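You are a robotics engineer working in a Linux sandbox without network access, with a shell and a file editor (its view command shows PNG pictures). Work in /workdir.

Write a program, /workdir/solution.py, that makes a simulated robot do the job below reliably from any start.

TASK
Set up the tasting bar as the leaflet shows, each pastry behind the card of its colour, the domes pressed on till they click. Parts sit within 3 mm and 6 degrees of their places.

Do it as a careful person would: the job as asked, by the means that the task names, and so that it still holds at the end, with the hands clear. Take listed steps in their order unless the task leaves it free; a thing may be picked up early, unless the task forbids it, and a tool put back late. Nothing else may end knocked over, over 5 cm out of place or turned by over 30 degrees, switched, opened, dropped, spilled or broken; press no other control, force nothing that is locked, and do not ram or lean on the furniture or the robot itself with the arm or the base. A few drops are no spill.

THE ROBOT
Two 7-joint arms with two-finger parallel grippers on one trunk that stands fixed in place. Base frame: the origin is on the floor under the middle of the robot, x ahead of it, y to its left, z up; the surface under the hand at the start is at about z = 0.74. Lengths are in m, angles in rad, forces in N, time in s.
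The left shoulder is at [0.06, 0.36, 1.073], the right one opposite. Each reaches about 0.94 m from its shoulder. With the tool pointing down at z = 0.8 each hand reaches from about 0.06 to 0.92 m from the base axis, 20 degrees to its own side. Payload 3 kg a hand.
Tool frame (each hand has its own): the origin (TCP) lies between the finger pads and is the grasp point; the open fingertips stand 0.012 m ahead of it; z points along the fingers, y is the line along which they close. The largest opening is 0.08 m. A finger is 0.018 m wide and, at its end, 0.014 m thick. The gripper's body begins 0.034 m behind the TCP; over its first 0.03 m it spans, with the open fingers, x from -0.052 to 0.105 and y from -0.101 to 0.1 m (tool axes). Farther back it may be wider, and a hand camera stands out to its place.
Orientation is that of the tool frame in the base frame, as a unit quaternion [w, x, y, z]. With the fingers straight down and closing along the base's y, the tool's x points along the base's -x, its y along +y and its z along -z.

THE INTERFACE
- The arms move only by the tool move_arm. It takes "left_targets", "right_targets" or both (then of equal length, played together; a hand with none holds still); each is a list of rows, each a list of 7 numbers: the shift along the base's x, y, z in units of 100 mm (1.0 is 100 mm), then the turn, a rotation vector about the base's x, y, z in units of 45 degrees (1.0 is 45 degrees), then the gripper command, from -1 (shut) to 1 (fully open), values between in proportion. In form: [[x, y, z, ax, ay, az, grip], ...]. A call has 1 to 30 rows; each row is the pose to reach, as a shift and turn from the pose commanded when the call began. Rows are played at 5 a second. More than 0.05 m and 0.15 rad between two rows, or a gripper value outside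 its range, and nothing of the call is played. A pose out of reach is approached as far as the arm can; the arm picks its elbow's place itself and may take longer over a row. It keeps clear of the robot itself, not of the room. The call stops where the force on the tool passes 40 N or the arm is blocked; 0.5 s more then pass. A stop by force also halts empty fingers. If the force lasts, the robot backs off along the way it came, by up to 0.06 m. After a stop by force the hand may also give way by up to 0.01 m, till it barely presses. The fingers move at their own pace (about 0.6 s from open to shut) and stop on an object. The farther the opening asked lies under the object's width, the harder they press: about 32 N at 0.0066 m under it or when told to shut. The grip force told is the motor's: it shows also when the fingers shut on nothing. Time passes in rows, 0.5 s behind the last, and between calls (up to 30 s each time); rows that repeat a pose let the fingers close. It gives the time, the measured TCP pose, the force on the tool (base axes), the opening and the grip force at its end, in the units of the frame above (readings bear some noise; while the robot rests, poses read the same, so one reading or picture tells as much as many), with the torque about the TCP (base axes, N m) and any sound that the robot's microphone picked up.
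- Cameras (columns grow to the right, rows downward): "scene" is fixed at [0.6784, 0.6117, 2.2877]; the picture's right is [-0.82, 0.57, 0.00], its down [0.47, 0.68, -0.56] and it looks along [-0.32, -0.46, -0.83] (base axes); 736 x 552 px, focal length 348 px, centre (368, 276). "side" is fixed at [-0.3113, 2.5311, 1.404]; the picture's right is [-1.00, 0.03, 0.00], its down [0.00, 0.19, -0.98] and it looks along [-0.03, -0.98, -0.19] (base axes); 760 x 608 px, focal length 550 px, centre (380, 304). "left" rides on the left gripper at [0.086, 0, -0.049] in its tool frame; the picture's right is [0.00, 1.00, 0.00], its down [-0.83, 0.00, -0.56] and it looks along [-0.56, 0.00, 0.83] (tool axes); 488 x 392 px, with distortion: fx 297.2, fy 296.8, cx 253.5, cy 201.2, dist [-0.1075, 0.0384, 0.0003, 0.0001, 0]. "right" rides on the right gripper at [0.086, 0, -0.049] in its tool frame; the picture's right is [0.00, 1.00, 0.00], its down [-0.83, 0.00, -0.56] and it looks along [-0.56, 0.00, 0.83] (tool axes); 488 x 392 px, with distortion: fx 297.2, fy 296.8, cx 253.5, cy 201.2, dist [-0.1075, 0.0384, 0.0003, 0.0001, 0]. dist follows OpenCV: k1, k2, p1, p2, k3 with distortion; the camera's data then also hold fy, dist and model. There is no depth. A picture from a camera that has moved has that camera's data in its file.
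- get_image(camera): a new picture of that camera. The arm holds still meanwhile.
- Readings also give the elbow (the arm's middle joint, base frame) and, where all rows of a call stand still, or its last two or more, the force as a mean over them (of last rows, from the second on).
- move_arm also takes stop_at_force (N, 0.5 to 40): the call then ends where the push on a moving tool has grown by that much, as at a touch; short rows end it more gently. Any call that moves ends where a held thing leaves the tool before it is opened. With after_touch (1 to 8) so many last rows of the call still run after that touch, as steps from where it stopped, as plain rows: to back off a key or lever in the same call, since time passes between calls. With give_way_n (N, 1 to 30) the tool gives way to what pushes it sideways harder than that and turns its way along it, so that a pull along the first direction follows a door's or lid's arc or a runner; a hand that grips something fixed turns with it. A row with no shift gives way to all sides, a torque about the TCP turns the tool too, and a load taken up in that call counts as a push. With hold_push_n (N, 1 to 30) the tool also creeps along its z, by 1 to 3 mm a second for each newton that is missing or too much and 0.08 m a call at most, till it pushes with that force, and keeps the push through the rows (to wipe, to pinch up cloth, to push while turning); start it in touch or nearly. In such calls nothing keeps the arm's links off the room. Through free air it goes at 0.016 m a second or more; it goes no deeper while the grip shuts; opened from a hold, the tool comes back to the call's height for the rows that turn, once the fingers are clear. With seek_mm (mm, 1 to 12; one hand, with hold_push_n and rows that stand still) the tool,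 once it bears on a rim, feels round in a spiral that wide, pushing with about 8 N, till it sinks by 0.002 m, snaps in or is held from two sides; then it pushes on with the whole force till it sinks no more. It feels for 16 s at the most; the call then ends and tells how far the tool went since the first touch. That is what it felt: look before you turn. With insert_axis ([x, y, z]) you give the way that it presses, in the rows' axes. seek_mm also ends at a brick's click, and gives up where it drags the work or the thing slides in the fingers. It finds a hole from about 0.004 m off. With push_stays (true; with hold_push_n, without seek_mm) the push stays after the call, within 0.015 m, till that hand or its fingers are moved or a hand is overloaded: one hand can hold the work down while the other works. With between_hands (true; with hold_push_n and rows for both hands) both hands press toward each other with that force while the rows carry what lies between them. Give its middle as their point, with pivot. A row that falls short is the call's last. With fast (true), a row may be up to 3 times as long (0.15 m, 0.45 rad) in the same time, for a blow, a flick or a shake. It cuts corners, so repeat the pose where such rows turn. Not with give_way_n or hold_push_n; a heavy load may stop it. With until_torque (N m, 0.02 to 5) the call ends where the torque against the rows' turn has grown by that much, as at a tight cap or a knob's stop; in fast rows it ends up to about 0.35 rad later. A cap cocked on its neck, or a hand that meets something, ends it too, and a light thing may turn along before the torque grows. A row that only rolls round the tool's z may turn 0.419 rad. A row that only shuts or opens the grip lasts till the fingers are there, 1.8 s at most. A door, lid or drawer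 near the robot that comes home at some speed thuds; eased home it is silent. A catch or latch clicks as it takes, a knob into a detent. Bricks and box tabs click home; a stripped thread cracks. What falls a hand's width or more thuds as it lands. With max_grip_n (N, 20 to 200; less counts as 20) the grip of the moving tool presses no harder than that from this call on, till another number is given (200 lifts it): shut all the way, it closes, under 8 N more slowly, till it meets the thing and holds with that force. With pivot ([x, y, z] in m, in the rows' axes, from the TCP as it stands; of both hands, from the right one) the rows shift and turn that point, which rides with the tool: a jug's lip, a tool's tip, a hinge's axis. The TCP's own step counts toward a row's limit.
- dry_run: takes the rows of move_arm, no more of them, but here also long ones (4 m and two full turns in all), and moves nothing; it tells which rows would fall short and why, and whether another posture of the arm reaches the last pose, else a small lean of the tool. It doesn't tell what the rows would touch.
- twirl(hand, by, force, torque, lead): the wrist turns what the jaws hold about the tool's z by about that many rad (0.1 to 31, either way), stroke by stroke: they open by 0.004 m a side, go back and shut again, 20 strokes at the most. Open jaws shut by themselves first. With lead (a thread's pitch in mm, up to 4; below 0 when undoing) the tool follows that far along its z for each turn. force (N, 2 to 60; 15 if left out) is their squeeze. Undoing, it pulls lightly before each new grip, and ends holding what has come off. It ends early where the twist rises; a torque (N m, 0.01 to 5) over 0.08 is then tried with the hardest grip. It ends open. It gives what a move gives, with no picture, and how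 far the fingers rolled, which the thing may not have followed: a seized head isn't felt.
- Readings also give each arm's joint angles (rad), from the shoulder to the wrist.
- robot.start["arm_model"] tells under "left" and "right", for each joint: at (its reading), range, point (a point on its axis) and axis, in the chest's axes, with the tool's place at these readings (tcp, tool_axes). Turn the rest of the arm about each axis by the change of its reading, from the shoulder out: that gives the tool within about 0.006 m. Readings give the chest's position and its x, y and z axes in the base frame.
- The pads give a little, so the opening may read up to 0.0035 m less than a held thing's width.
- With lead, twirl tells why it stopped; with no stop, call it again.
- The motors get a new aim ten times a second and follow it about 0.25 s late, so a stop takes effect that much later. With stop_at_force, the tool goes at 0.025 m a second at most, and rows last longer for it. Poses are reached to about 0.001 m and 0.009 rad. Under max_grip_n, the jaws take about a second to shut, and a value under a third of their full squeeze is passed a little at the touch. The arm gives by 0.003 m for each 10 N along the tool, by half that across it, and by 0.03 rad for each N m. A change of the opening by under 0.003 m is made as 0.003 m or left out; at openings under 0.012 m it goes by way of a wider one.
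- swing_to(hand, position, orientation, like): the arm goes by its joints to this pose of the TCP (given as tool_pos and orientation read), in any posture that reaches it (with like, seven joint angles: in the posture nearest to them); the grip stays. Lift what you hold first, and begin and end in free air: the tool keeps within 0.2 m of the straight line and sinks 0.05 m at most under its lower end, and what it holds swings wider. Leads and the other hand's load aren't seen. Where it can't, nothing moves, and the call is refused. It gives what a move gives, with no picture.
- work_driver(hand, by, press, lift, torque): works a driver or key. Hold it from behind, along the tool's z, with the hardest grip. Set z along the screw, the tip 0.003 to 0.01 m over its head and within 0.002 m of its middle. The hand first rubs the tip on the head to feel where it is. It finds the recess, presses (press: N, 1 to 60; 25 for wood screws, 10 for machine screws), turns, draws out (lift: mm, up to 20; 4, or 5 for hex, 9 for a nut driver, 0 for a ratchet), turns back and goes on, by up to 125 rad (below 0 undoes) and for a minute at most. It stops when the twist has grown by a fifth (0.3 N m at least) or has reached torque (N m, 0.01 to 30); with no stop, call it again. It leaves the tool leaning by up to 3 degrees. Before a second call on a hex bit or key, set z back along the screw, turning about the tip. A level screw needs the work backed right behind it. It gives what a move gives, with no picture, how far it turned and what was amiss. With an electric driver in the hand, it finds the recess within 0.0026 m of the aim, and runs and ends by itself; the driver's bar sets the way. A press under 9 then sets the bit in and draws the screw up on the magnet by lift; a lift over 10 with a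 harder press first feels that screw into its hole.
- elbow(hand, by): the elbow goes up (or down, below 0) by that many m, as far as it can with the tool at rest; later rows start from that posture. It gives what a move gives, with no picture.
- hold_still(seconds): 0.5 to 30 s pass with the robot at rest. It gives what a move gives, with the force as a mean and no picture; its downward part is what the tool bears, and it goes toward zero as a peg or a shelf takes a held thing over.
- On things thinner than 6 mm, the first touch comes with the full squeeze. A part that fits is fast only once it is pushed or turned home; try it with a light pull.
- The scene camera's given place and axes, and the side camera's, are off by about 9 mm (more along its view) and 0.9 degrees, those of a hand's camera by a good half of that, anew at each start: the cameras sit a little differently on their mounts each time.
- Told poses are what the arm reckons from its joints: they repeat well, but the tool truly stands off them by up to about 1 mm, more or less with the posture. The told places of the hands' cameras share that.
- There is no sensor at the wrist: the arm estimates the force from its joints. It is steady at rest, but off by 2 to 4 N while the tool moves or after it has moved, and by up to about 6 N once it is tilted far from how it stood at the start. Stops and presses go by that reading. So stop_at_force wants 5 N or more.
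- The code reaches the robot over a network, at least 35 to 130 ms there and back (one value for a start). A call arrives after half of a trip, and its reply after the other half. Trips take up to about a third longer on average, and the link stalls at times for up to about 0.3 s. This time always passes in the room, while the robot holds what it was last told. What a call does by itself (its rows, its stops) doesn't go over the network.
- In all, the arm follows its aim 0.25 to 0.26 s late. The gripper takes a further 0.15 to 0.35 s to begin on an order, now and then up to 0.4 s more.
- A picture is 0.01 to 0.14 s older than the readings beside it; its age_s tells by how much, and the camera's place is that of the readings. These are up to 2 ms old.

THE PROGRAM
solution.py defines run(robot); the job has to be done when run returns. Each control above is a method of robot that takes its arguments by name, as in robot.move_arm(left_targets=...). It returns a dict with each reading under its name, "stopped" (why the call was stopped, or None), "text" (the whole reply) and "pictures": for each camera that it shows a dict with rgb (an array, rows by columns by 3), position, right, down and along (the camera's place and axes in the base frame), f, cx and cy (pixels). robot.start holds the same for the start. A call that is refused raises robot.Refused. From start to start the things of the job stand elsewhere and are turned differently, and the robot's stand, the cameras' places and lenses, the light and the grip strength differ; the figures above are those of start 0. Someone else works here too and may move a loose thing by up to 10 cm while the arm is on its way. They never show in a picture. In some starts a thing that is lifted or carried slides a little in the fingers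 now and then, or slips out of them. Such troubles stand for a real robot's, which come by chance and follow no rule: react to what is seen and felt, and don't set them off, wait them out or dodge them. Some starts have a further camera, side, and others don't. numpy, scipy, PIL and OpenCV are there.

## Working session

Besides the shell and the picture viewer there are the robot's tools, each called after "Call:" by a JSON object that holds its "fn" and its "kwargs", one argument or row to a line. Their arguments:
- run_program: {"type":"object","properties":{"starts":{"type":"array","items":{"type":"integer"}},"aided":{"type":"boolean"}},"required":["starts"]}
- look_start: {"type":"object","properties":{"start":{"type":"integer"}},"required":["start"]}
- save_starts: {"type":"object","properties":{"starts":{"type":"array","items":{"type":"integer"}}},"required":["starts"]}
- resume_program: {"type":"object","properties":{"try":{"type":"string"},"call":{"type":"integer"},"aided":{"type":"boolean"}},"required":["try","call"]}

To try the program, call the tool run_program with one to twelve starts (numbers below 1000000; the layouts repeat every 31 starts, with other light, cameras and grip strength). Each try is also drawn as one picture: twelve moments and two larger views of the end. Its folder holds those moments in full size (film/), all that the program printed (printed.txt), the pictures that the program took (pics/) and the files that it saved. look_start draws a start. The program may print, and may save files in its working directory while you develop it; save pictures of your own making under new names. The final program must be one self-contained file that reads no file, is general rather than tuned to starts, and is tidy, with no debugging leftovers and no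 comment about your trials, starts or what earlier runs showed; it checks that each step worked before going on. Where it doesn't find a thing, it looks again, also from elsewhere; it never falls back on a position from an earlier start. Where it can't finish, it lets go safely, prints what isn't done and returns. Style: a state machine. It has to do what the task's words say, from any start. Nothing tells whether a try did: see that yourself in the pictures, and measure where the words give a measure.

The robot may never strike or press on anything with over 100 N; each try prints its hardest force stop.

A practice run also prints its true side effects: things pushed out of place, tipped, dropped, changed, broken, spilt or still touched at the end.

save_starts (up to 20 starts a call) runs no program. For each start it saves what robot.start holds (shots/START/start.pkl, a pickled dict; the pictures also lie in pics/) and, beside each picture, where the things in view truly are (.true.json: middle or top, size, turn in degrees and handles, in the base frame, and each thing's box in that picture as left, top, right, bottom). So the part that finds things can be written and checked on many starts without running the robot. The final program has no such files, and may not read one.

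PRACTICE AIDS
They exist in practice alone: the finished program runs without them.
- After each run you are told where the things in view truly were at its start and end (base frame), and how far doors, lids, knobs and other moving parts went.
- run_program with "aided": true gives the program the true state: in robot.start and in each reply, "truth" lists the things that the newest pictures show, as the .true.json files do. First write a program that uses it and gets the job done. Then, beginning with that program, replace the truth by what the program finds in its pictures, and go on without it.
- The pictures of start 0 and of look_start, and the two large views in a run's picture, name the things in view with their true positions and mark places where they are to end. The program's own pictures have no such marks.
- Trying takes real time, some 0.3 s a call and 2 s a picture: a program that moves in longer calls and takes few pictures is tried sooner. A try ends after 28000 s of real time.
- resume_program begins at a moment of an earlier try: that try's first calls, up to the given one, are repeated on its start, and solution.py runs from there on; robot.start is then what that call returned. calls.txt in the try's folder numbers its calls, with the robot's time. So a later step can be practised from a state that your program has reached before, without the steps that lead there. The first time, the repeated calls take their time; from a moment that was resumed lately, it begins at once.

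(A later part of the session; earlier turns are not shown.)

```bash
cd /workdir && cat dev/src/25_looks.py dev/src/30_scene.py
```

```text
# ---------------------------------------------------------------- the loose parts
# Tints are (log red/green, log green/blue, log lightness) against the table top.

PASTRY_TINTS = {'green': (-0.35, 0.35, -0.29), 'yellow': (0.05, 0.51, 0.0),
                'purple': (0.18, -0.58, -0.24), 'brown': (0.18, 0.07, -0.68)}
GLAZE_TINT = (0.22, 0.34, -0.27)
OFF_TEAL = np.array([1.0, -0.6, -0.4])
OFF_CARD = {'green': (1, -0.8, 0), 'yellow': (-0.3, -0.3, 1), 'purple': (0, 1, -0.8), 'brown': LIGHTER}
FLAVOUR_TESTS = {
    'green': lambda view: (view.red < -0.17) & (view.yellow > 0.15),
    'yellow': lambda view: (view.yellow > 0.42) & (np.abs(view.red - 0.04) < 0.12),
    'purple': lambda view: (view.yellow < -0.22) & (view.red > 0.0),
    'brown': lambda view: (view.red > 0.08) & (np.abs(view.yellow - 0.06) < 0.1) & (view.light < -0.45)}


def tint_colour(tint):
    log = np.array([tint[0], 0.0, -tint[1]])
    return np.exp(log - log.mean() + tint[2])


def is_white(view):
    return (view.red < -0.035) & (view.yellow < -0.03) & (view.red > -0.2) & (view.light > -0.6)


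def is_teal(view):
    return (view.red < -0.25) & (view.yellow < 0.08)


def is_black(view):
    return (view.light < -0.68) & (view.red < 0.07)


def is_brass(view):
    return (view.yellow > 0.25) & (view.red > -0.08) & (view.red < 0.15) & (view.light < -0.15)


def is_glaze(view):
    return (view.red > 0.13) & (view.yellow > 0.2) & (view.yellow < 0.5)


def is_dark_spot(view):
    return (view.light < cv2.blur(view.light, (31, 31)) - 0.15) & (view.red > 0.0) & (np.abs(view.yellow - 0.12) < 0.18)


def is_lying_brown(view):
    return (view.red - view.yellow > 0.11) & (np.abs(view.yellow) < 0.12) & (view.light < -0.4)


def is_lying_black(view):
    return (view.light < -0.45) & (view.red < -0.07) & (view.yellow < -0.08)


def closed(mask):
    """The mask with gaps like those of lettering filled."""
    return cv2.morphologyEx(mask.astype(np.uint8), cv2.MORPH_CLOSE, np.ones((11, 11))) > 0


def is_busy(view):
    return np.abs(view.light - cv2.blur(view.light, (13, 13))) > 0.1


def is_wood(view):
    return (view.red > -0.05) & (view.yellow > -0.06) & (view.light > -1.0)


# A grip: the opening to come with, the width that is held, the height of the fingertips over the part's lowest
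# point, the tool's yaw to the part, the grasp point's shift from the middle along the tool's x, and a cost.
Grip = namedtuple('Grip', 'opening width tips yaw shift cost', defaults=(0.0, 0.0, 0.0))

# A rest is a way to stand or lie on a level: the turn away from upright, and the grips that take the part from there.
Rest = namedtuple('Rest', 'turn grips')
UPRIGHT, TOP_AHEAD, FACE_UP, UPSIDE_DOWN = (0, 0, 0), (0, math.pi / 2, 0), (math.pi / 2, 0, 0), (0, math.pi, 0)
SKIM = 0.0012           # fingertips just over the level

# A mark tells a part's top from its bottom: points that pass a colour test, and the way they face, if only one.
Mark = namedtuple('Mark', 'test points normal', defaults=[(0, 0, 0)])


class Part:
    """A loose part of the bar. Its frame stands in the middle of its underside."""
    name = ''
    half, radius, height = (0.0, 0.0), 0.0, 0.0
    stands_at = 0.0         # its underside over the table where it is laid out
    seated_at = 0.0         # its underside over the table in its place on the board
    sunk = 0.0              # how deep it sits in that place
    drop = 0.0              # how far over that place it has to be let go
    yaw_step = 0.0          # of the search; 0 for round parts
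    rests = ()              # upright first; each of the others is a step farther from it
    mark = None
    probes = ()             # shifts along its x at which other edges may be taken for its ends
    play = 0.0              # how far off its place it may seem when it is in
    grip_force = 200.0
    is_soft = False         # a soft part is held between fingers that only just touch it
    flip_cost = 0.0         # of setting it down with its back to the front

    def __init__(self, flavour=None):
        self.flavour = flavour
        self.frame = None   # None while it isn't known where it is
        self.seat = None    # its place on the board, once it is there
        self.offset = None  # from the middle of that place, as last seen
        self.is_askew = False   # it has to be stood up on the table before it can be gripped well

    def __str__(self):
        return f'{self.flavour} {self.name}' if self.flavour else self.name

    def solids(self, frame):
        return [Solid(frame, self.half, self.radius, 0.0, self.height)]

    def middle(self, frame):
        return frame((0, 0, self.height / 2))

    def lowest(self, frame):
        return min(solid.bounds[0][2] for solid in self.solids(frame))

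    def extent(self, rest):
        """Half its size along the level's axes when it rests like this."""
        return np.abs(turn(rest.turn)) @ (*np.add(self.half, self.radius), self.height / 2)

    def resting(self, rest):
        """Its frame when it rests like this with its middle over the origin."""
        return Frame(self.extent(rest)[2] * UP, turn(rest.turn)) @ Frame(-self.height / 2 * UP)

    def rest_at(self, frame):
        """The rest that is most like this frame."""
        def upward(axes):
            x, y, z = axes[2]
            return np.array([abs(x), abs(y), z] if self.yaw_step else [math.hypot(x, y), z])

        return max(self.rests, key=lambda rest: upward(turn(rest.turn)) @ upward(frame.axes))

    def like(self, frame, other):
        """Of the frames in which the part looks the same as in this one, the one turned most like the other."""
        if self.yaw_step:
            return like(frame, other)
        x, y, _ = other.axes[:, 0] @ frame.axes
        return frame.moved((0, 0, 0, 0, 0, math.atan2(y, x)))

    def turned_over(self, frame):
        return frame.moved((0, 0, self.height, 0, math.pi, 0))

    def has_colour(self, view):
        return self.patches()[0].test(view)

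    def resting_patches(self, rest):
        x, y, z = self.extent(rest)
        radius = self.radius * (rest.turn != TOP_AHEAD)
        return self.patches() if rest.turn == UPRIGHT else [Patch(self.has_colour, z, (x - radius, y - radius), radius, 0.01)]

    def patches(self):
        """What shows of it from above when it stands upright."""
        raise NotImplementedError

    def outline(self, eye):
        raise NotImplementedError

    def held_outline(self, eye):
        return self.outline(eye)

    def lying_outline(self, eye):
        return self.outline(eye)

    def sunk_outline(self, eye):
        """What shows of the outline where the part sits in a well, a slot or a holder."""
        outline = self.outline(eye)
        return outline[outline[:, 2] > self.sunk]


class Cup(Part):
    name, radius, height, seated_at, sunk = 'cup', 0.026, 0.02, 0.022, 0.008
    rests, grip_force = [Rest(UPRIGHT, [Grip(0.068, 0.051, 0.011)])], 20.0
    BODY = revolved([(0.0238, 0), (0.0258, 0.003), (0.0258, 0.02)])

    def patches(self):
        return [Patch(is_white, 0.02, (0, 0), 0.026, 0.01)]

    def outline(self, eye):
        return self.rim_outline(eye) if unit(eye)[2] > 0.93 else silhouette(self.BODY, eye, 80, OFF_WHITE)

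    @staticmethod
    def rim_outline(eye):
        return np.vstack([edge_ring((0, 0, 0.0197), 0.026, 48, OFF_WHITE), edge_ring((0, 0, 0.0197), 0.0233, 48, -OFF_WHITE)])


class Pastry(Part):
    name, radius, height, stands_at, seated_at, sunk = 'pastry', 0.0195, 0.0244, 0.004, 0.027, 0.015
    drop, play, grip_force, is_soft = 0.006, 0.003, 20.0, True
    rests = [Rest(UPRIGHT, [Grip(0.056, 0.0365, 0.011), Grip(0.046, 0.0365, 0.011, cost=1.0)]),
             Rest(TOP_AHEAD, [Grip(0.054, 0.0365, 0.004, shift=-0.008)]),
             Rest(UPSIDE_DOWN, [Grip(0.054, 0.0365, 0.003)])]
    mark = Mark(is_glaze, revolved([(0.005, height)], 8), UP)
    CENTRING = Rest(UPRIGHT, [Grip(0.052, 0.0382, 0.0165)])     # over the rim of its cup
    BODY = revolved([(0.0165, 0), (0.0191, 0.0042), (0.0191, 0.0202), (0.0143, 0.0244)])

    def patches(self):
        dough = FLAVOUR_TESTS[self.flavour]
        return [Patch(is_glaze, 0.024, (0, 0), 0.008, 0.008),
                Patch(lambda view: dough(view) | is_glaze(view), 0.022, (0, 0), 0.019, 0.008),
                Patch(lambda view: ~dough(view), 0.024, (0, 0), 0.009, 0.008)]

    def has_colour(self, view):
        return FLAVOUR_TESTS[self.flavour](view) | is_glaze(view) & (cv2.blur(1.0 * FLAVOUR_TESTS[self.flavour](view), (35, 35)) > 0.3)

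    def outline(self, eye, stretch=(1.0, 1.0, 1.0)):
        dough = tint_colour(PASTRY_TINTS[self.flavour])
        glaze = edge_ring((0, 0, self.height), 0.009, 50, unit(dough - tint_colour(GLAZE_TINT)))
        glaze[:, :3] *= stretch
        body = silhouette(self.BODY * stretch, eye, 50, unit(dough.mean() - dough))
        return np.vstack([glaze, body]) if unit(eye - self.height * UP)[2] > 0.2 else body

    def held_outline(self, eye):
        return self.outline(eye, (1.0, 0.94, 1.03))


class Dome(Part):
    name, radius, height, seated_at, sunk = 'dome', 0.0295, 0.04, 0.038, 0.005
    rests = [Rest(UPRIGHT, [Grip(0.04, 0.0145, 0.029)])]
    KNOB = revolved([(0.0074, 0.03), (0.0074, 0.039), (0.0065, 0.04)])

    def solids(self, frame):
        return [Solid(frame, self.half, self.radius, 0.0, 0.025), Solid(frame, self.half, 0.0075, 0.025, self.height)]

    def patches(self):
        return [Patch(is_teal, 0.035, (0, 0), 0.008, 0.008)]

    def outline(self, eye):
        knob = silhouette(self.KNOB, eye, 60, OFF_TEAL)
        return knob[(knob[:, 2] > 0.0301) | (knob[:, 3:5] @ unit(eye[:2]) < 0.3 * np.linalg.norm(knob[:, 3:5], axis=1))]


class Card(Part):
    name, half, height, stands_at, seated_at, sunk = 'card', (0.025, 0.0015), 0.036, 0.01, 0.018, 0.012
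    yaw_step, play, grip_force, flip_cost = 10 * DEG, 0.003, 20.0, 20.0
    rests = [Rest(UPRIGHT, [Grip(0.064, 0.05, 0.0155, 90 * DEG)]),
             Rest(FACE_UP, [Grip(0.062, 0.05, SKIM, -90 * DEG, -0.012)]
                  + [Grip(width + 0.012, width, SKIM, yaw * DEG, cost=1.0) for width, yaw in ((0.05, 90), (0.05, -90), (0.036, 0), (0.036, 180))])]
    mark = Mark(is_busy, corners(np.linspace(-0.012, 0.012, 12), [0], (0.024, 0.026, 0.028)))
    SHEET = corners((-0.025, 0.025), (-0.0015, 0.0015), (0, 0.036))
    LETTERING = (0.018, 0.033)      # it comes so near to the sides that it would be taken for them

    def patches(self):
        test = is_dark_spot if self.flavour == 'brown' else FLAVOUR_TESTS[self.flavour]
        return [Patch(test, 0.032, (0.023, 0), 0.003, 0.012)]

    def has_colour(self, view):
        return closed((is_lying_brown if self.flavour == 'brown' else FLAVOUR_TESTS[self.flavour])(view))

    def outline(self, eye):
        outline = silhouette(self.SHEET, eye, 120, np.array(OFF_CARD[self.flavour]))
        return outline[(outline[:, 2] < self.LETTERING[0]) | (outline[:, 2] > self.LETTERING[1])]


class Pot(Part):
    name, radius, height, seated_at, sunk = 'toothpick pot', 0.017, 0.066, 0.016, 0.014
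    rests = [Rest(UPRIGHT, [Grip(0.056, 0.033, 0.031)]), Rest(TOP_AHEAD, [Grip(0.056, 0.033, SKIM, shift=-0.005)])]
    mark = Mark(lambda view: is_brass(view) & ~is_busy(view), revolved([(0.008, 0.006)], 8))
    BODY = revolved([(0.0153, 0), (0.0168, 0.002), (0.0168, 0.046)])

    def patches(self):
        return [Patch(is_brass, z, (0, 0), 0.016, 0.01) for z in (0.018, 0.034)]

    def has_colour(self, view):
        return closed((view.yellow - view.red > 0.13) & (view.red > -0.1))

    def outline(self, eye, redder=0.0):
        return silhouette(self.BODY, eye, 80, np.array([redder, -1.0 - redder, 1.0]))

    def held_outline(self, eye):
        outline = self.outline(eye, 0.6)
        return outline[outline[:, 2] < 0.0455]

    def sunk_outline(self, eye):
        outline = self.outline(eye, 1.2)
        return outline[outline[:, 2] > self.sunk]


class Rod(Part):
    name, radius, height, stands_at, seated_at, sunk = 'rod', 0.008, 0.131, 0.008, 0.014, 0.016
    rests = [Rest(UPRIGHT, [Grip(0.04, 0.015, 0.093)]), Rest(TOP_AHEAD, [Grip(0.036, 0.015, SKIM, shift=-0.035)])]
    SHAFT = revolved([(0.0077, 0.017), (0.0077, 0.1185)])
    FOOT = revolved([(0.0037, 0), (0.0047, 0.001), (0.0047, 0.017)])

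    def solids(self, frame):
        return [Solid(frame, self.half, 0.0047, 0.0, self.height), Solid(frame, self.half, self.radius, 0.017, 0.119)]

    def patches(self):
        return [Patch(is_black, z, (0, 0), 0.007, 0.008) for z in (0.03, 0.065, 0.1)]

    def has_colour(self, view):
        return is_lying_black(view)

    def outline(self, eye):
        return silhouette(self.SHAFT, eye, 120, LIGHTER)

    def lying_outline(self, eye):
        pin = silhouette(self.FOOT, eye, 40, LIGHTER)
        return np.vstack([self.outline(eye), pin[pin[:, 2] < 0.012]])

    def held_outline(self, eye):
        shaft, pin = silhouette(self.SHAFT, eye, 240, LIGHTER), silhouette(self.FOOT, eye, 50, LIGHTER)
        return np.vstack([shaft[(shaft[:, 2] < 0.03) & (np.abs(shaft[:, 5]) < 0.4)], pin[pin[:, 2] < 0.01]])


class Sign(Part):
    name, half, height, seated_at, sunk, yaw_step = 'sign', (0.12, 0.009), 0.045, 0.133, 0.012, 4 * DEG
    rests = [Rest(UPRIGHT, [Grip(opening, 0.018, tips, shift=shift, cost=cost + 20 * shift)
                            for opening, tips, cost in ((0.04, 0.025, 0.0), (0.028, 0.029, 2.0), (0.026, 0.033, 9.0))
                            for shift in (0.046, 0.055, 0.064, 0.073)]),
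             Rest(TOP_AHEAD, [Grip(0.04, 0.018, 0.208, math.pi, -0.006)]),
             Rest(FACE_UP, [Grip(0.064, 0.045, SKIM, yaw, shift, cost) for yaw in (0, math.pi)
                            for shift, cost in ((-0.095, 0.0), (0.0, 3.0))]),
             Rest(UPSIDE_DOWN, [Grip(0.04, 0.018, 0.018, yaw, -0.102) for yaw in (0, math.pi)])]
    mark = Mark(is_busy, corners((-0.102, -0.1, -0.098, 0.098, 0.1, 0.102), [0], [0]), -UP)
    probes = (-0.006, -0.004, -0.002, 0.002, 0.004, 0.006)
    BLOCK = corners((-0.12, 0.12), (-0.009, 0.009), (0, 0.045))

    def patches(self):
        return [Patch(is_teal, 0.04, (0.12, 0.009), 0, 0.015)]

    def has_colour(self, view):
        return closed(is_teal(view))

    def outline(self, eye):
        brinks = [edge_line((x, -0.007, self.height), (x, 0.007, self.height), unit((x, 0, 0)), 12, OFF_TEAL)
                  for x in (-0.12, 0.12) if eye[0] / x > 1 and eye[2] > 2 * self.height]
        return np.vstack([silhouette(self.BLOCK, eye, 240, OFF_TEAL), *brinks])

    def sunk_outline(self, eye):
        return self.outline(eye)


class Seat:
    """A place on the board, and the places that have to be filled before it."""
    cost = 0.0

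    def __init__(self, kind, x, y, flavour=None, needs=()):
        self.kind, self.flavour, self.needs = kind, flavour, needs
        self.frame = upright((x, y, kind.seated_at))
        self.depth = kind.sunk - kind.drop      # how far the part is brought in before it is let go
< truncated lines 341-446 >
...0, BOARD_TOP), *self.holders.values()] if self.board else []
        if self.leaflet:
            sheet = self.leaflet.moved((0, 0, 0.004, -LEAFLET_LEAN, 0, 0)).moved((0, 0.05, 0, 0, 0, 0))
            solids.append(Solid(sheet, (LEAFLET_HALF, 0.05), 0.002, 0.0, LEAFLET_LENGTH))
        return solids

    def part_solids(self, but=None):
        return [solid for part in self.parts if part.frame and part is not but for solid in part.solids(part.frame)]

    def solids(self, but=None):
        return self.furniture() + self.part_solids(but)

    def lacking(self, parts):
        """The scene as it would be without these parts."""
        scene = copy.copy(self)
        scene.parts = [part for part in self.parts if part not in parts]
        return scene

    def note_holders(self):
        """Infers each holder from the parts that stand in it."""
        for holder in HOLDERS:
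            places = [part.frame.origin for part in self.parts if isinstance(part, holder.kind) and part.frame
                      and abs(part.frame.origin[2] - TABLE_Z - part.stands_at) < 0.001]
            old = self.holders.get(holder)
            if len(places) > 1 and (old is None or old.distance(np.array(places)).max() > 0):
                a, b = max(itertools.combinations(places, 2), key=lambda pair: apart(*pair))
                frame = upright((*(a + b)[:2] / 2, TABLE_Z), math.atan2(b[1] - a[1], b[0] - a[0]))
                self.holders[holder] = Solid(frame, (apart(a, b) / 2 + holder.margin, holder.half_width), 0.0, 0.0, holder.height)

    def fallback_spots(self, part):
        """Where the part can be put back: where it stands now, or on the table."""
        home = [] if part.is_askew or self.on_board(part.frame.origin) else [Spot(part.frame, part.sunk * is_sunk(part.frame))]
        return home + self.free_spots(part, part.rest_at(part.frame), 3)

    def free_spots(self, part, rest, count=8):
        """Spots for this rest on the table, among the places where things have stood, as far from all else as can be.

        A small part may also go on a corner of the board, where a leaning hand has room below it.
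        """
        hull = cv2.convexHull(np.array(self.trodden, np.float32)[:, :2].copy())
        grid = np.array([p for p in corners(np.arange(*WORK_X, 0.02), np.arange(*WORK_Y, 0.02), [TABLE_Z])
                         if cv2.pointPolygonTest(hull, (p[0], p[1]), False) > 0 and apart(p, (0, 0)) < 0.75])
        size, others = max(part.extent(rest)[:2]), self.part_solids(but=part)
        room = np.min([solid.distance(grid + 0.008 * UP) for solid in self.furniture() + others], axis=0) - size
        places = []
        while len(places) < count and room.max() > 0.035:
            best = grid[np.argmax(room)]
            places.append((Frame(best), 100 * max(0.0, 0.13 - room.max())))
            room[np.linalg.norm(grid - best, axis=1) < 0.07] = 0.0
        places += [(self.board @ Frame(ledge), 8.0) for ledge in LEDGES
                   if size < 0.026 and all(solid.distance(self.board(ledge + 0.01 * UP)) > size for solid in others)]
        yaws = np.arange(4) * 90 * DEG if rest.turn in (TOP_AHEAD, FACE_UP) else np.arange(4 if part.yaw_step else 1) * 45 * DEG
        return [Spot(place @ upright((0, 0, 0), yaw) @ part.resting(rest), cost=cost) for place, cost in places for yaw in yaws]

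    # ---- finding parts

    def clear_of(self, view, part, frame):
        """The view without what is hidden by other parts that stand between the camera and this frame."""
        distance = np.linalg.norm(frame((0, 0, part.height)) - view.place)
        return view.without([solid for other in self.parts if other is not part and other.frame and not isinstance(other, Dome)
                             and np.linalg.norm(other.frame((0, 0, other.height)) - view.place) < distance - 0.01
                             for solid in other.solids(other.frame)])

    def measure(self, part, views, frame, reaches=(8, 4, 2), may_turn=True, rise=0.0, lean=0.0):
        """Fits a part near this frame to the nearest views that show it, with this slack in height and lean."""
        line = frame(corners(np.array([0, -0.7, 0.7]) * part.half[0], [0], [0.6 * part.height]))
        near = sorted((view for view in views if view.inside(view.project(line)).any()),
                      key=lambda view: np.linalg.norm(view.place - line[0]))
        near = [self.clear_of(view, part, frame) for view in near[:4]]
        if not near:
            return Fit(frame, 0.0, 0)
        slack = (0.01, 0.01, rise, lean, lean, may_turn * (10 * DEG if frame.tilt > 45 * DEG else part.yaw_step))
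        shape = part.sunk_outline if is_sunk(frame) else part.lying_outline if frame.tilt > 45 * DEG else part.outline
        fit = fit_body(near, shape, frame, slack, reaches, Frame(part.middle(frame)))
        starts = [fit.frame @ Frame((shift, 0, 0)) for shift in part.probes if fit.share > LEAST_MERIT]
        return max([fit] + [fit_body(near, shape, start, slack, (3, 2), Frame(part.middle(start))) for start in starts],
                   key=lambda fit: fit.count)

    def could_stand(self, part, frame):
        """Whether the part could be at this frame: not inside the board, and clear of the other known things."""
        if self.on_board(part.middle(frame)) and part.middle(frame)[2] < TABLE_Z + BOARD_TOP:
            return False
        below = {seat for own in self.seats if own.takes(part) for need in own.needs for seat in (need, *need.needs)}
        others = self.lacking([other for other in self.parts if other.seat in below]).part_solids(but=part)
        if self.leaflet:
            others.append(Solid(self.leaflet.moved((0, 0.2, 0, 0, 0, 0)), (LEAFLET_HALF, 0.2), 0.0, 0.0, 1.0))
        return all(solid.distance(part.middle(frame)) > 0.6 * part.radius + 0.002 for solid in others)

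    def candidates(self, part, views, level, window=None):
        """Where such parts may stand on this level: (merit, frame), best first."""
        found = []
        for score, frame in spot(views, part.patches(), level, window, 0.002, part.yaw_step, 0.15, 8):
            if self.could_stand(part, frame) and (window or self.on_board(frame.origin) == (level > TABLE_Z + 0.012)):
                fit = self.measure(part, views, frame)
                if fit.count > 12:
                    trust = 1.0 if window else self.trust(part, views, frame)
                    found.append((fit.share * math.sqrt(score) * trust, like(fit.frame, FACING_ROBOT)))
        return sorted(found, key=lambda entry: -entry[0])

    def measure_fallen(self, part, views, frame):
        """Fits a part that rests about at this frame, either way up; flat, unless it fits clearly better leaning on something."""
        def best_fit(start):
            fits = self.measure(part, views, start, (12, 6, 3, 2)), self.measure(part, views, start, (16, 12, 8, 4, 2), True, 0.01, 15 * DEG)
            return max((fit._replace(share=fit.share - 0.08 * (abs(part.lowest(fit.frame) - part.lowest(frame)) > 1e-5)) for fit in fits),
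                       key=lambda fit: fit.share)

        if not self.on_board(part.middle(frame)):
            views = [view.without(self.furniture()[:1]) for view in views]
        ways_up = [best_fit(frame)]
        if len(part.rests) > 1 and ways_up[0].share > LEAST_MERIT:
            ways_up.append(best_fit(part.turned_over(ways_up[0].frame)))
        return max(ways_up, key=lambda fit: fit.share + mark_evidence(views, part.mark, fit.frame))

    def fallen_candidates(self, part, views):
        """Where such parts may lie or lean: (merit, frame)."""
        found, bare = [], [view.without(self.part_solids()) for view in views]
        for rest, height in itertools.product(part.rests, (0.0, BOARD_TOP, part.seated_at)):
            yaw_step = part.yaw_step or (rest.turn == TOP_AHEAD) * 6 * DEG
            for _, place in spot(bare, part.resting_patches(rest), TABLE_Z + height, None, 0.003, yaw_step, 0.2, 4):
                frame, share, _ = self.measure_fallen(part, views, place @ part.resting(rest))
                if share > 0.55 and -0.006 < part.lowest(frame) - TABLE_Z < part.seated_at + BOARD_TOP and self.could_stand(part, frame):
                    found.append((share * colour_fill(bare, part, frame) * self.trust(part, views, frame), frame))
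        return found

    def trust(self, part, views, frame):
        """From 0 to 1: how little speaks against a part at this frame, far from where it was known to be."""
        place = part.middle(frame)
        doubts = sum(str(other) == str(part) and apart(old, place) < 0.02 for other, old in self.mistaken)
        return on_table(views, upright((*place[:2], TABLE_Z))) * 0.7 ** doubts

    def find_near(self, part, views, frame, reach):
        """The frame of the part if it stands within reach of this frame and on its level, else None."""
        fit = self.measure(part, views, frame)
        if fit.share > SURE_SHARE and fit.count > 25 and apart(fit.frame.origin, frame.origin) < 0.005:
            return fit.frame
        if frame.tilt > LEVEL:
            fit = self.measure(part, views, frame, (20, 12, 6, 3, 2))
            return fit.frame if fit.share > 0.5 and fit.count > 20 and apart(fit.frame.origin, frame.origin) < reach else None
        found = self.candidates(part, views, frame.origin[2], (frame.origin, reach + part.radius + max(part.half) + 0.02))
        found = [(merit / (1 + apart(at.origin, frame.origin) / 0.05), at) for merit, at in found
                 if merit > LEAST_MERIT and apart(at.origin, frame.origin) < reach]
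        return like(max(found, key=lambda entry: entry[0])[1], frame) if found else None

    def review(self, views):
        """Measures the known parts again and forgets those that are not there any more."""
        for part in self.parts:
            if part.seat and not self.is_covered(part.seat):
                fit = self.measure(part, views, part.frame, (4, 2))
                if fit.share < 0.25 or apart(fit.frame.origin, part.frame.origin) > 2 * SEAT_TOLERANCE:
                    part.seat = part.frame = None
            elif part.frame and not part.seat:
                part.frame = self.find_near(part, views, part.frame, 0.015)

    def find_missing(self, views, everywhere):
        """Looks for every part whose place isn't known: where such parts are laid out, or on every level."""
        for _, group in itertools.groupby([part for part in self.parts if not part.frame], key=str):
            group = list(group)
            first = group[0]
            heights = {first.stands_at: 1.0}
            if everywhere:
                heights = {0.0: 0.9, BOARD_TOP: 0.9, first.seated_at + first.sunk * isinstance(first, Dome): 0.9} | heights
            found = [(merit * weight, frame) for height, weight in heights.items()
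                     for merit, frame in self.candidates(first, views, TABLE_Z + height)]
            if everywhere:
                found += [(0.8 * merit, frame) for merit, frame in self.fallen_candidates(first, views)]
            for merit, frame in sorted(found, key=lambda entry: -entry[0]):
                if group and merit > LEAST_MERIT and self.could_stand(group[0], frame):
                    self.note_found(group.pop(0), frame)
        self.note_holders()

    def note_found(self, part, frame):
        part.frame = frame = upright(frame.origin, frame.yaw) if frame.tilt < LEVEL else frame
        part.is_askew = frame.tilt > LEVEL or is_sunk(frame) and self.on_board(frame.origin)
        self.trodden.append(part.middle(frame))
        for seat in self.open_seats():
            offset = frame.origin - self.board(seat.frame.origin)
            if seat.takes(part) and frame.tilt < LEVEL and abs(offset[2]) < 0.002 and apart(offset, (0, 0)) < SEAT_TOLERANCE + part.play:
                self.put(part, seat, offset)


FACING_ROBOT = upright((0, 0, 0), -90 * DEG)


def is_sunk(frame):
    """Whether a part at this frame stands in a holder or in the board rather than on a level."""
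    height = frame.origin[2] - TABLE_Z
    return frame.tilt < LEVEL and height > 0.006 and abs(height - BOARD_TOP) > 0.001


def colour_fill(views, part, frame):
    """From 0 to 1: how well the part's colour fills this frame in the nearest views; 0 if it is seen only once."""
    points = part.solids(frame)[-1].hull
    points = np.vstack([points.mean(axis=0) + scale * (points - points.mean(axis=0)) for scale in (0.3, 0.6, 0.8)])
    fills = []
    for view in sorted(views, key=lambda view: np.linalg.norm(view.place - frame.origin)):
        pixels = view.project(points)
        if len(fills) < 5 and view.sees(pixels).mean() > 0.4:
            fills.append(sample(part.has_colour(view).astype(np.float32), pixels[view.sees(pixels)]).mean())
    return float(np.clip(2 * np.mean(fills) - 0.8, 0, 1)) if len(fills) > 1 else 0.0


def mark_evidence(views, mark, frame):
    """How clearly the views show the mark of a part at this frame; below zero if they show that it isn't there."""
    votes, weights = 0.0, 1e-9
    for view in views if mark else ():
        eye, pixels = frame.local(view.place), view.project(frame(mark.points))
        if view.sees(pixels).all() and (not np.any(mark.normal) or unit(eye) @ mark.normal > 0.25):
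            votes += (sample(mark.test(view).astype(np.float32), pixels).mean() - 0.35) / (eye @ eye)
            weights += 1 / (eye @ eye)
    return votes / weights


def on_table(views, frame):
    """From 0 to 1: how surely this place is seen from several sides with wood, not the floor, round it."""
    ring = frame(edge_ring((0, 0, 0), 0.06, 24, LIGHTER)[:, :3])
    votes = [sample(is_wood(view).astype(np.float32), pixels)[view.sees(pixels)]
             for view in views for pixels in [view.project(ring)]]
    sides = sum(len(vote) > 12 for vote in votes)
    return min(1.0, np.concatenate(votes).mean() / 0.65) * (1.0 if sides > 1 else 0.8) if sides else 0.0


def measure_held(view, part, held, least_share):
    """Fits a part in the fingers; it may have slid up or down since it was last seen at `held`.

    A flat part may also lean or be turned a little; that is believed if more than the least share fits.
    """
    def fit(down):
        slack = (0.0003 if down else 0.0007, 0.0003, 0.0015 if down else 0.0, 0, DEG + 0.2 * part.yaw_step, 0.1 * part.yaw_step)
        return fit_body([view], part.held_outline, Frame(-down * UP) @ before, slack, (4, 2) if down else (7, 4, 2), about=level)

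    before, level = view.tool @ held, upright(view.tool.origin, tool_pose(view.tool, 0.0)[3])
    stayed = fit(0.0)
    slid = max((fit(0.003 * steps) for steps in (-2, -1, 1, 2, 3, 4, 5, 6, 7, 8)), key=lambda fit: fit.share)
    if slid.share > max(0.6, stayed.share + 0.2) and slid.count > 20:
        return slid._replace(frame=Frame((slid.frame.origin - before.origin) * UP) @ before)
    return stayed if part.yaw_step and stayed.share > least_share else stayed._replace(frame=before)
```

```bash
cd /workdir && sed -n 338,369p dev/src/25_looks.py; sed -n 1,80p dev/src/30_scene.py
```

```text
        self.kind, self.flavour, self.needs = kind, flavour, needs
        self.frame = upright((x, y, kind.seated_at))
        self.depth = kind.sunk - kind.drop      # how far the part is brought in before it is let go

    def __str__(self):
        return str(self.kind(self.flavour))

    def takes(self, part):
        return isinstance(part, self.kind) and part.flavour == self.flavour

    def release_frame(self, board):
        return board @ self.frame @ Frame(self.kind.drop * UP)


class Spot:
    """A place off the board where a part can be set down for a while."""

    def __init__(self, frame, depth=0.0, cost=0.0):
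        self.frame, self.depth, self.cost = frame, depth, cost

    def release_frame(self, board):
        return self.frame


def list_seats():
    """The places in the order of the leaflet's steps."""
    cups = [Seat(Cup, x, WELL_Y) for x in WELL_X]
    pastries = [Seat(Pastry, x, WELL_Y, flavour, [cup]) for x, flavour, cup in zip(WELL_X, FLAVOURS, cups)]
    domes = [Seat(Dome, x, WELL_Y, needs=[pastry]) for x, pastry in zip(WELL_X, pastries)]
    cards = [Seat(Card, x, SLOT_Y, flavour) for x, flavour in zip(WELL_X, FLAVOURS)]
    rods = [Seat(Rod, x, HOLE_Y) for x in HOLE_X]
    return cups + pastries + domes + cards + [Seat(Pot, POT_WELL_X, WELL_Y)] + rods + [Seat(Sign, 0.0, HOLE_Y, needs=rods)]


# ---------------------------------------------------------------- where everything is

Holder = namedtuple('Holder', 'kind margin half_width height')
HOLDERS = (Holder(Pastry, 0.045, 0.036, 0.009), Holder(Card, 0.045, 0.016, 0.023), Holder(Rod, 0.022, 0.018, 0.025))
LEAST_MERIT, SURE_SHARE = 0.3, 0.7
SEAT_TOLERANCE = 0.004
LEDGES = corners((-0.186, 0.186), (-0.042, 0.042), [BOARD_TOP])
LEVEL = 5 * DEG         # a part that leans more than this is not standing


class Scene:
    """What is known about the things on the table."""

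    def __init__(self):
        self.board = self.leaflet = None
        self.holders = {}
        self.seats = list_seats()
        self.parts = ([Sign(), Pot()] + [Cup() for _ in WELL_X] + [Pastry(flavour) for flavour in FLAVOURS]
                      + [Dome() for _ in WELL_X] + [Rod() for _ in HOLE_X] + [Card(flavour) for flavour in FLAVOURS])
        self.trodden = []       # places where things have stood, which are surely on the table
        self.mistaken = []      # (part, place) where a closer look did not find it

    # ---- the board

    def move_board(self, frame):
        self.board = frame
        for part in self.parts:
            if part.seat:
                self.put(part, part.seat, part.offset)

    def put(self, part, seat, offset):
        part.seat, part.frame, part.offset = seat, self.board @ seat.frame, offset

    def is_filled(self, seat):
        return any(part.seat is seat for part in self.parts)

    def is_covered(self, seat):
        return any(seat in part.seat.needs for part in self.parts if part.seat)

    def open_seats(self):
        return [seat for seat in self.seats if not self.is_filled(seat) and all(map(self.is_filled, seat.needs))]

    def on_board(self, place):
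        return bool(np.all(np.abs(self.board.local(place)[:2]) < BOARD_HALF))

    def measure_board(self, view, board, seat, load):
        """Fits the board to one view, most exactly at this seat; the load's solids hide a part of it."""
        view = view.without([*load, *self.part_solids()])
        return fit_body([view], board_outline, board, (0.002, 0.002, 0, 0, 0, 0.004), about=board @ seat.frame)

    def centre_on_cup(self, view, board, seat):
        """The board shifted so that this seat lies in the middle of its cup, which has some play in its well."""
        nominal = upright(board((*seat.frame.origin[:2], Cup.seated_at)))
        fit = fit_body([view], Cup.rim_outline, nominal, (0.001, 0.001, 0, 0, 0, 0), (6, 3, 2))
        shift = fit.frame.origin - nominal.origin
        return Frame(shift) @ board if fit.share > 0.45 and fit.count > 25 and np.linalg.norm(shift) < 0.0025 else board

    def find_in_seat(self, view, board, part, seat):
        """The fit of a part in its seat, and how far it is off the middle; for a pastry, off the middle of its cup."""
        fit = self.measure(part, [view], board @ seat.frame)
        if isinstance(part, Pastry):
            board = self.centre_on_cup(view.without(part.solids(fit.frame)), board, seat)
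        return fit, fit.frame.origin - board(seat.frame.origin)

    def find_board_again(self, views):
        views = [view.without(self.part_solids()) for view in views]
        guesses = [self.board] + [like(found, self.board) for found in [spot_board(views)] if found]
        fits = [fit_body(views, board_outline, guess, (0.01, 0.01, 0, 0, 0, 0.05), (6, 3, 2)) for guess in guesses]
        self.move_board(max(fits, key=lambda fit: fit.count).frame)

    # ---- what is in the way

    def furniture(self):
        """The board, the leaflet with its stand, and the tray, rack and stand that the parts are laid out in."""
        solids = [Solid(self.board, BOARD_HALF, 0.0, 0.0, BOARD_TOP), *self.holders.values()] if self.board else []
        if self.leaflet:
            sheet = self.leaflet.moved((0, 0, 0.004, -LEAFLET_LEAN, 0, 0)).moved((0, 0.05, 0, 0, 0, 0))
            solids.append(Solid(sheet, (LEAFLET_HALF, 0.05), 0.002, 0.0, LEAFLET_LENGTH))
```

```bash
cd /workdir && cat dev/src/35_reach.py dev/src/40_plan.py
```

```text
# ---------------------------------------------------------------- reach and clearance

FINGERTIP, FINGER_HALF = 0.0124, 0.009
UPPER_ARM, FOREARM, FOREARM_KINK = 0.3266, 0.3928, 12 * DEG
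WRIST_BACK, WRIST_ASIDE, WRIST_RADIUS, WRIST_SWAY = 0.2104, 0.088, 0.056, 0.028


def balls(x, y, z, radius):
    """Balls (x, y, z, radius) that fill the shell of a box."""
    lines = [np.linspace(low + radius, high - radius, max(1, math.ceil((high - low - 2 * radius) / (1.7 * radius)) + 1))
             if high - low > 2 * radius else np.array([(low + high) / 2]) for low, high in (x, y, z)]
    centres = corners(*lines)
    shell = np.any((centres == centres.min(axis=0)) | (centres == centres.max(axis=0)), axis=1)
    return np.c_[centres[shell], np.full(shell.sum(), radius)]


HAND = np.vstack([
    balls((-0.024, 0.024), (-0.106, 0.106), (-0.056, -0.031), 0.0125),
    balls((-0.034, 0.034), (-0.106, 0.106), (-0.12, -0.052), 0.034),
    balls((-0.058, -0.028), (-0.019, 0.019), (-0.088, -0.039), 0.012),
    balls((0.069, 0.112), (-0.02, 0.02), (-0.088, -0.043), 0.011),
    balls((0.03, 0.09), (-0.02, 0.02), (-0.11, -0.07), 0.02),
    balls((-0.075, 0.075), (-0.075, 0.075), (-0.15, -0.1), 0.025),
    balls((-0.048, 0.048), (-0.048, 0.048), (-0.3, -0.12), 0.048)])


def fingers(opening):
    inner = opening / 2
    finger = np.vstack([balls((-FINGER_HALF, FINGER_HALF), (inner, inner + 0.014), (-0.006, FINGERTIP), 0.0035),
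                        balls((-0.01, 0.01), (inner + 0.004, inner + 0.02), (-0.02, -0.004), 0.008),
                        balls((-0.011, 0.011), (inner + 0.006, inner + 0.028), (-0.04, -0.016), 0.011)])
    return np.vstack([finger, finger * [1, -1, 1, 1]])


def load_balls(part, held):
    """Balls round a part that sits at the frame `held` in the tool."""
    x, y = np.add(part.half, part.radius)
    shell = balls((-x, x), (-y, y), (0, part.height), 0.008)
    shell = shell[np.hypot(shell[:, 0], shell[:, 1]) < max(x, y) + (0.0 if part.radius else 1.0)]
    return np.c_[held(shell[:, :3]), shell[:, 3]]


def forearm_angle(length):
    """Between the forearm and the line from the wrist to the shoulder, which is this long."""
    return np.arccos(np.clip((FOREARM ** 2 + length ** 2 - UPPER_ARM ** 2) / (2 * FOREARM * length), -1, 1)) + FOREARM_KINK


def wrists(arm, poses):
    """Where the wrist is at each pose if the elbow is up."""
    back = -tool_axes(poses)[:, :, 2]
    wrist = on_axis = poses[:, :3] + WRIST_BACK * back
    for _ in range(2):
        line = unit(arm.shoulder - wrist)
        angle = forearm_angle(np.linalg.norm(arm.shoulder - wrist, axis=1))[:, None]
        forearm = line * np.cos(angle) + unit(UP - line * line[:, 2:]) * np.sin(angle)
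        wrist = on_axis + WRIST_ASIDE * unit(forearm - back * np.sum(forearm * back, axis=1)[:, None])
    return wrist


def ease(arm, poses):
    """How far each pose stays from the arm's limits: 1 or more is easy, 0 or less can't be held."""
    line = wrists(arm, poses) - arm.shoulder
    length, azimuth = np.linalg.norm(line, axis=1), np.arctan2(line[:, 1], line[:, 0])
    forearm_slope = forearm_angle(length) - np.arcsin(line[:, 2] / length)
    along = tool_axes(poses)[:, :, 2]
    tool_slope = np.arctan2(-along[:, 2], along[:, 0] * np.cos(azimuth) + along[:, 1] * np.sin(azimuth))
    roll = arm.side * (poses[:, 3] - azimuth)
    return np.min([(0.7165 - length) / 0.02, (length - 0.25) / 0.05, (tool_slope - forearm_slope - 5 * DEG) / (15 * DEG),
                   (roll - arm.yaw_range[0] - 8 * DEG) / (15 * DEG), (arm.yaw_range[1] - 8 * DEG - roll) / (15 * DEG)], axis=0)


def clearance(poses, body, solids, arm=None):
    """The gap, up to 25 mm, between the balls of a body at each pose and the solids or the table.

    With an arm, its wrist and the near end of its forearm count too.
    """
    centres = poses[:, None, :3] + np.einsum('nij,kj->nki', tool_axes(poses), body[:, :3])
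    radii = body[:, 3]
    if arm:
        wrist = wrists(arm, poses)[:, None]
        inward = unit(arm.shoulder - wrist)
        sway = np.cross(UP, inward) * np.array([-WRIST_SWAY, WRIST_SWAY])[:, None]
        centres = np.hstack([centres, wrist + sway, wrist + inward * np.array([0.07, 0.14])[:, None]])
        radii = np.r_[radii, [WRIST_RADIUS] * 4]
    radii = np.broadcast_to(radii, centres.shape[:2])
    bottoms = centres[..., 2] - radii
    gaps = np.minimum(bottoms - TABLE_Z, 0.025)
    span = (centres - radii[..., None]).min(axis=(0, 1)), (centres + radii[..., None]).max(axis=(0, 1))
    for solid in solids:
        low, high = solid.bounds[0] - 0.025, solid.bounds[1] + 0.025
        if np.any(low > span[1]) or np.any(high < span[0]):
            continue
        near = ((bottoms < high[2]) & (centres[..., 0] + radii > low[0]) & (centres[..., 0] - radii < high[0])
                & (centres[..., 1] + radii > low[1]) & (centres[..., 1] - radii < high[1]))
        gaps[near] = np.minimum(gaps[near], solid.distance(centres[near]) - radii[near])
    return gaps.min(axis=1)


def find_route(arm, start, goal, solids, body):
    """Waypoints from start to goal: up, across at the lowest height that is clear, and down. None if there are none."""
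    def pulled_in(pose, pitch_share):
        inward = unit((arm.shoulder - pose[:3]) * [1, 1, 0])
        distance = apart(pose, arm.shoulder)
        return np.r_[pose[:3] + (distance - np.clip(distance, 0.5, 0.66)) * inward, pose[3], pose[4:] * pitch_share]

    def is_clear(waypoints, margin):
        poses = np.array(spaced(waypoints, 0.015, 0.12))
        return ease(arm, poses).min() > least_ease and clearance(poses, body, solids, arm).min() > margin

    ends = np.array([start, goal])
    least_ease = min(0.0, ease(arm, ends).min() - 0.1)
    start_gap, goal_gap = np.minimum(clearance(ends, body, solids, arm) - 0.003, 0.002)
    for lift in (0.0, 0.015, 0.03, 0.05, 0.07, 0.09, 0.12, 0.15, 0.19, 0.24, 0.3):
        a, b = (raised(end, max(0.0, ends[:, 2].min() + lift - end[2])) for end in ends)
        if not (is_clear([start, a], start_gap) and is_clear([b, goal], goal_gap)):
            break
        for way in ([a, b], [a, raised(b, a[2] - b[2]), b], [a, pulled_in(a, 1), pulled_in(b, 1), b],
                    [a, pulled_in(a, 0), pulled_in(b, 0), b]):
            if is_clear(way, 0.014):
                return way + [goal]
    return None


# ---------------------------------------------------------------- choosing a hand and a grip

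PITCHES = np.array([0, 10, -10, 20, -20, 28, 35, 42, 48, -42, -48]) * DEG
MOST_PITCH, MOST_ROLL = 56 * DEG, 25 * DEG
LOOK_HEIGHT = 0.06

Hold = namedtuple('Hold', 'cost grip frame')        # frame: the part in the tool's axes
Stance = namedtuple('Stance', 'cost pose flipped')
Plan = namedtuple('Plan', 'cost arm part seat hold pick place')


def holds(part, rest):
    """The ways to take the part from this rest: each grip with each pitch of the tool, the cheapest first."""
    found = []
    for grip, pitch in itertools.product(rest.grips, PITCHES):
        height = grip.tips + FINGERTIP * math.cos(pitch) + FINGER_HALF * abs(math.sin(pitch))
        tool = tool_frame(pose_at(turn(grip.yaw * UP) @ (-grip.shift, 0, height), grip.yaw, pitch))
        found.append(Hold(grip.cost + abs(pitch) / (10 * DEG), grip, tool.inverse() @ part.resting(rest)))
    return sorted(found, key=lambda hold: hold.cost)


def stances(arm, part, held, frame, opening, solids):
    """The tool poses that have the held part at this frame, in any turn that looks alike, with a cost for tight ones."""
    spins = np.arange(0, 360, 180 if part.yaw_step else 10) * DEG
    axes = frame.axes @ Rotation.from_rotvec(np.outer(spins, UP)).as_matrix() @ held.axes.T
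    points_down = (axes[:, 2, 2] < -math.cos(MOST_PITCH)) & (np.abs(axes[:, 2, 1]) < math.sin(MOST_ROLL))
    axes, spins = axes[points_down], spins[points_down]
    if not len(spins):
        return []
    poses = np.c_[frame.origin - axes @ held.origin, Rotation.from_matrix(axes @ TOOL_DOWN).as_euler('ZYX')]
    poses = np.vstack([poses + [0, 0, 0, turns * 2 * math.pi, 0, 0] for turns in (-1, 0, 1)])
    eases = np.minimum(ease(arm, poses), ease(arm, raised(poses, LOOK_HEIGHT)))
    poses, flipped, eases = poses[eases > 0], np.tile(spins > 0, 3)[eases > 0], eases[eases > 0]
    if not len(poses):
        return []
    hand_gap = np.min([clearance(raised(poses, z), HAND, solids, arm) for z in (0.0, LOOK_HEIGHT)], axis=0)
    hand_gap = np.minimum(hand_gap, clearance(poses, HAND, part.solids(frame)) + 0.006)
    finger_gap = np.min([clearance(raised(poses, z), fingers(opening), solids) for z in (0.0, 0.015, 0.03)], axis=0)
    costs = (6 * np.clip(1 - hand_gap / 0.02, 0, 1) ** 2 + 6 * np.clip(1 - finger_gap / 0.008, 0, 1) ** 2
             + 3 * np.clip(1 - eases, 0, 1) ** 2 + np.abs(poses[:, 5]) / (5 * DEG))
    usable = (hand_gap > 0.001) & (finger_gap > 0.0008)
    return [Stance(*entry) for entry in zip(costs[usable], poses[usable], flipped[usable])]


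def release_opening(grip):
    return grip.width + 0.009


def travel_cost(a, b):
    return 2 * apart(a, b) + 0.5 * abs(a[3] - b[3])


def make_plans(scene, arms, jobs, failed):
    """Yields ways to do one of the jobs, each a part and its seat; the cheapest first. The parts are alike and rest alike.

    Ways that resemble one of the failed plans cost more.
    """
    def setback(arm, part, pose):
        return 3 * sum(old.arm is arm and old.part is part and np.linalg.norm(old.pick[3:] - pose[3:]) < 25 * DEG for old in failed)

    plans = []
    solids = {part: scene.solids(but=part) for part, _ in jobs}
    first = jobs[0][0]
    for hold in holds(first, first.rest_at(first.frame)):
        plans.sort(key=lambda plan: plan.cost)
        while plans and plans[0].cost < hold.cost + 1.5:
            yield plans.pop(0)
        for arm in arms:
            now, picks, places = arm.pose, {}, {}
            for part, seat in jobs:
                if part not in picks:
                    picks[part] = [pick._replace(cost=pick.cost + setback(arm, part, pick.pose)) for pick in
                                   stances(arm, part, hold.frame, part.frame, hold.grip.opening, solids[part])]
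                if picks[part] and seat not in places:
                    places[seat] = stances(arm, part, hold.frame, seat.release_frame(scene.board),
                                           release_opening(hold.grip), solids[part])
                pairs = [Plan(hold.cost + seat.cost + pick.cost + place.cost + part.flip_cost * (pick.flipped != place.flipped)
                              + travel_cost(now, pick.pose) + travel_cost(pick.pose, place.pose),
                              arm, part, seat, hold, pick.pose, place.pose)
                         for pick in picks[part] for place in places[seat]]
                plans += sorted(pairs, key=lambda plan: plan.cost)[:3]
    yield from sorted(plans, key=lambda plan: plan.cost)


def hand_body(opening, part=None, held=None):
    return np.vstack([HAND, fingers(opening)] + ([load_balls(part, held)] if held else []))


def has_routes(scene, plan):
    """Whether the hand finds a clear way to the part, and with it to its seat."""
    arm, part = plan.arm, plan.part
    return bool(find_route(arm, arm.pose, raised(plan.pick, LOOK_HEIGHT), scene.solids(), hand_body(plan.hold.grip.opening))
                and find_route(arm, raised(plan.pick, 0.03), raised(plan.place, LOOK_HEIGHT), scene.solids(but=part),
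                               hand_body(plan.hold.grip.width, part, plan.hold.frame)))


def best_plan(scene, arms, jobs, failed):
    plans = itertools.islice(make_plans(scene, arms, jobs, failed), 40) if jobs else ()
    return next((plan for plan in plans if has_routes(scene, plan)), None)


def shifting_plan(scene, arms, parts, failed):
    """A plan that puts one of the parts on a free spot: upright, or else so that a further move brings it nearer to that."""
    def leads_on(part, spot, rests):
        moved = copy.copy(part)
        moved.frame = spot.frame
        after = scene.lacking([part])
        after.parts.append(moved)
        return any(best_plan(after, arms, [(moved, onward) for onward in after.free_spots(moved, rest)], []) for rest in rests)

    for part in parts:
        for step, rest in enumerate(part.rests[:part.rests.index(part.rest_at(part.frame)) + 1]):
            jobs = [(part, spot) for spot in scene.free_spots(part, rest)]
            for _ in range(8):
                plan = best_plan(scene, arms, jobs, failed)
                if not plan:
                    break
                if not step or leads_on(part, plan.seat, part.rests[:step]):
                    return plan
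                jobs.remove((part, plan.seat))
    return None


def clearing_plan(scene, arms, jobs, movable, failed):
    """A plan that sets aside a part which is in the way of the jobs, or else brings a job's own part nearer."""
    wanted = [part for part, _ in jobs]
    near = sorted((part for part in movable if part not in wanted),
                  key=lambda part: min(apart(part.frame.origin, other.frame.origin) for other in wanted) - part.height)[:4]
    for size in (1, 2, 3):
        for group in itertools.combinations(near, size):
            plan = best_plan(scene.lacking(group), arms, jobs, failed) and shifting_plan(scene, arms, group, failed)
            if plan:
                return plan
    return shifting_plan(scene, arms, [part for part in movable if part in wanted], failed)


def centring_plan(scene, arms, part):
    """A plan to close the fingers on a pastry in its cup, along the way that it is off the middle."""
    plans = [Plan(hold.cost + stance.cost + travel_cost(arm.pose, stance.pose) + 30 * (tool_axes(stance.pose)[:, 0] @ unit(part.offset)) ** 2,
                  arm, part, part.seat, hold, stance.pose, stance.pose)
             for hold in holds(part, part.CENTRING) for arm in arms
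             for stance in stances(arm, part, hold.frame, part.frame, hold.grip.opening, scene.solids(but=part))]
    return min(plans, key=lambda plan: plan.cost, default=None)
```

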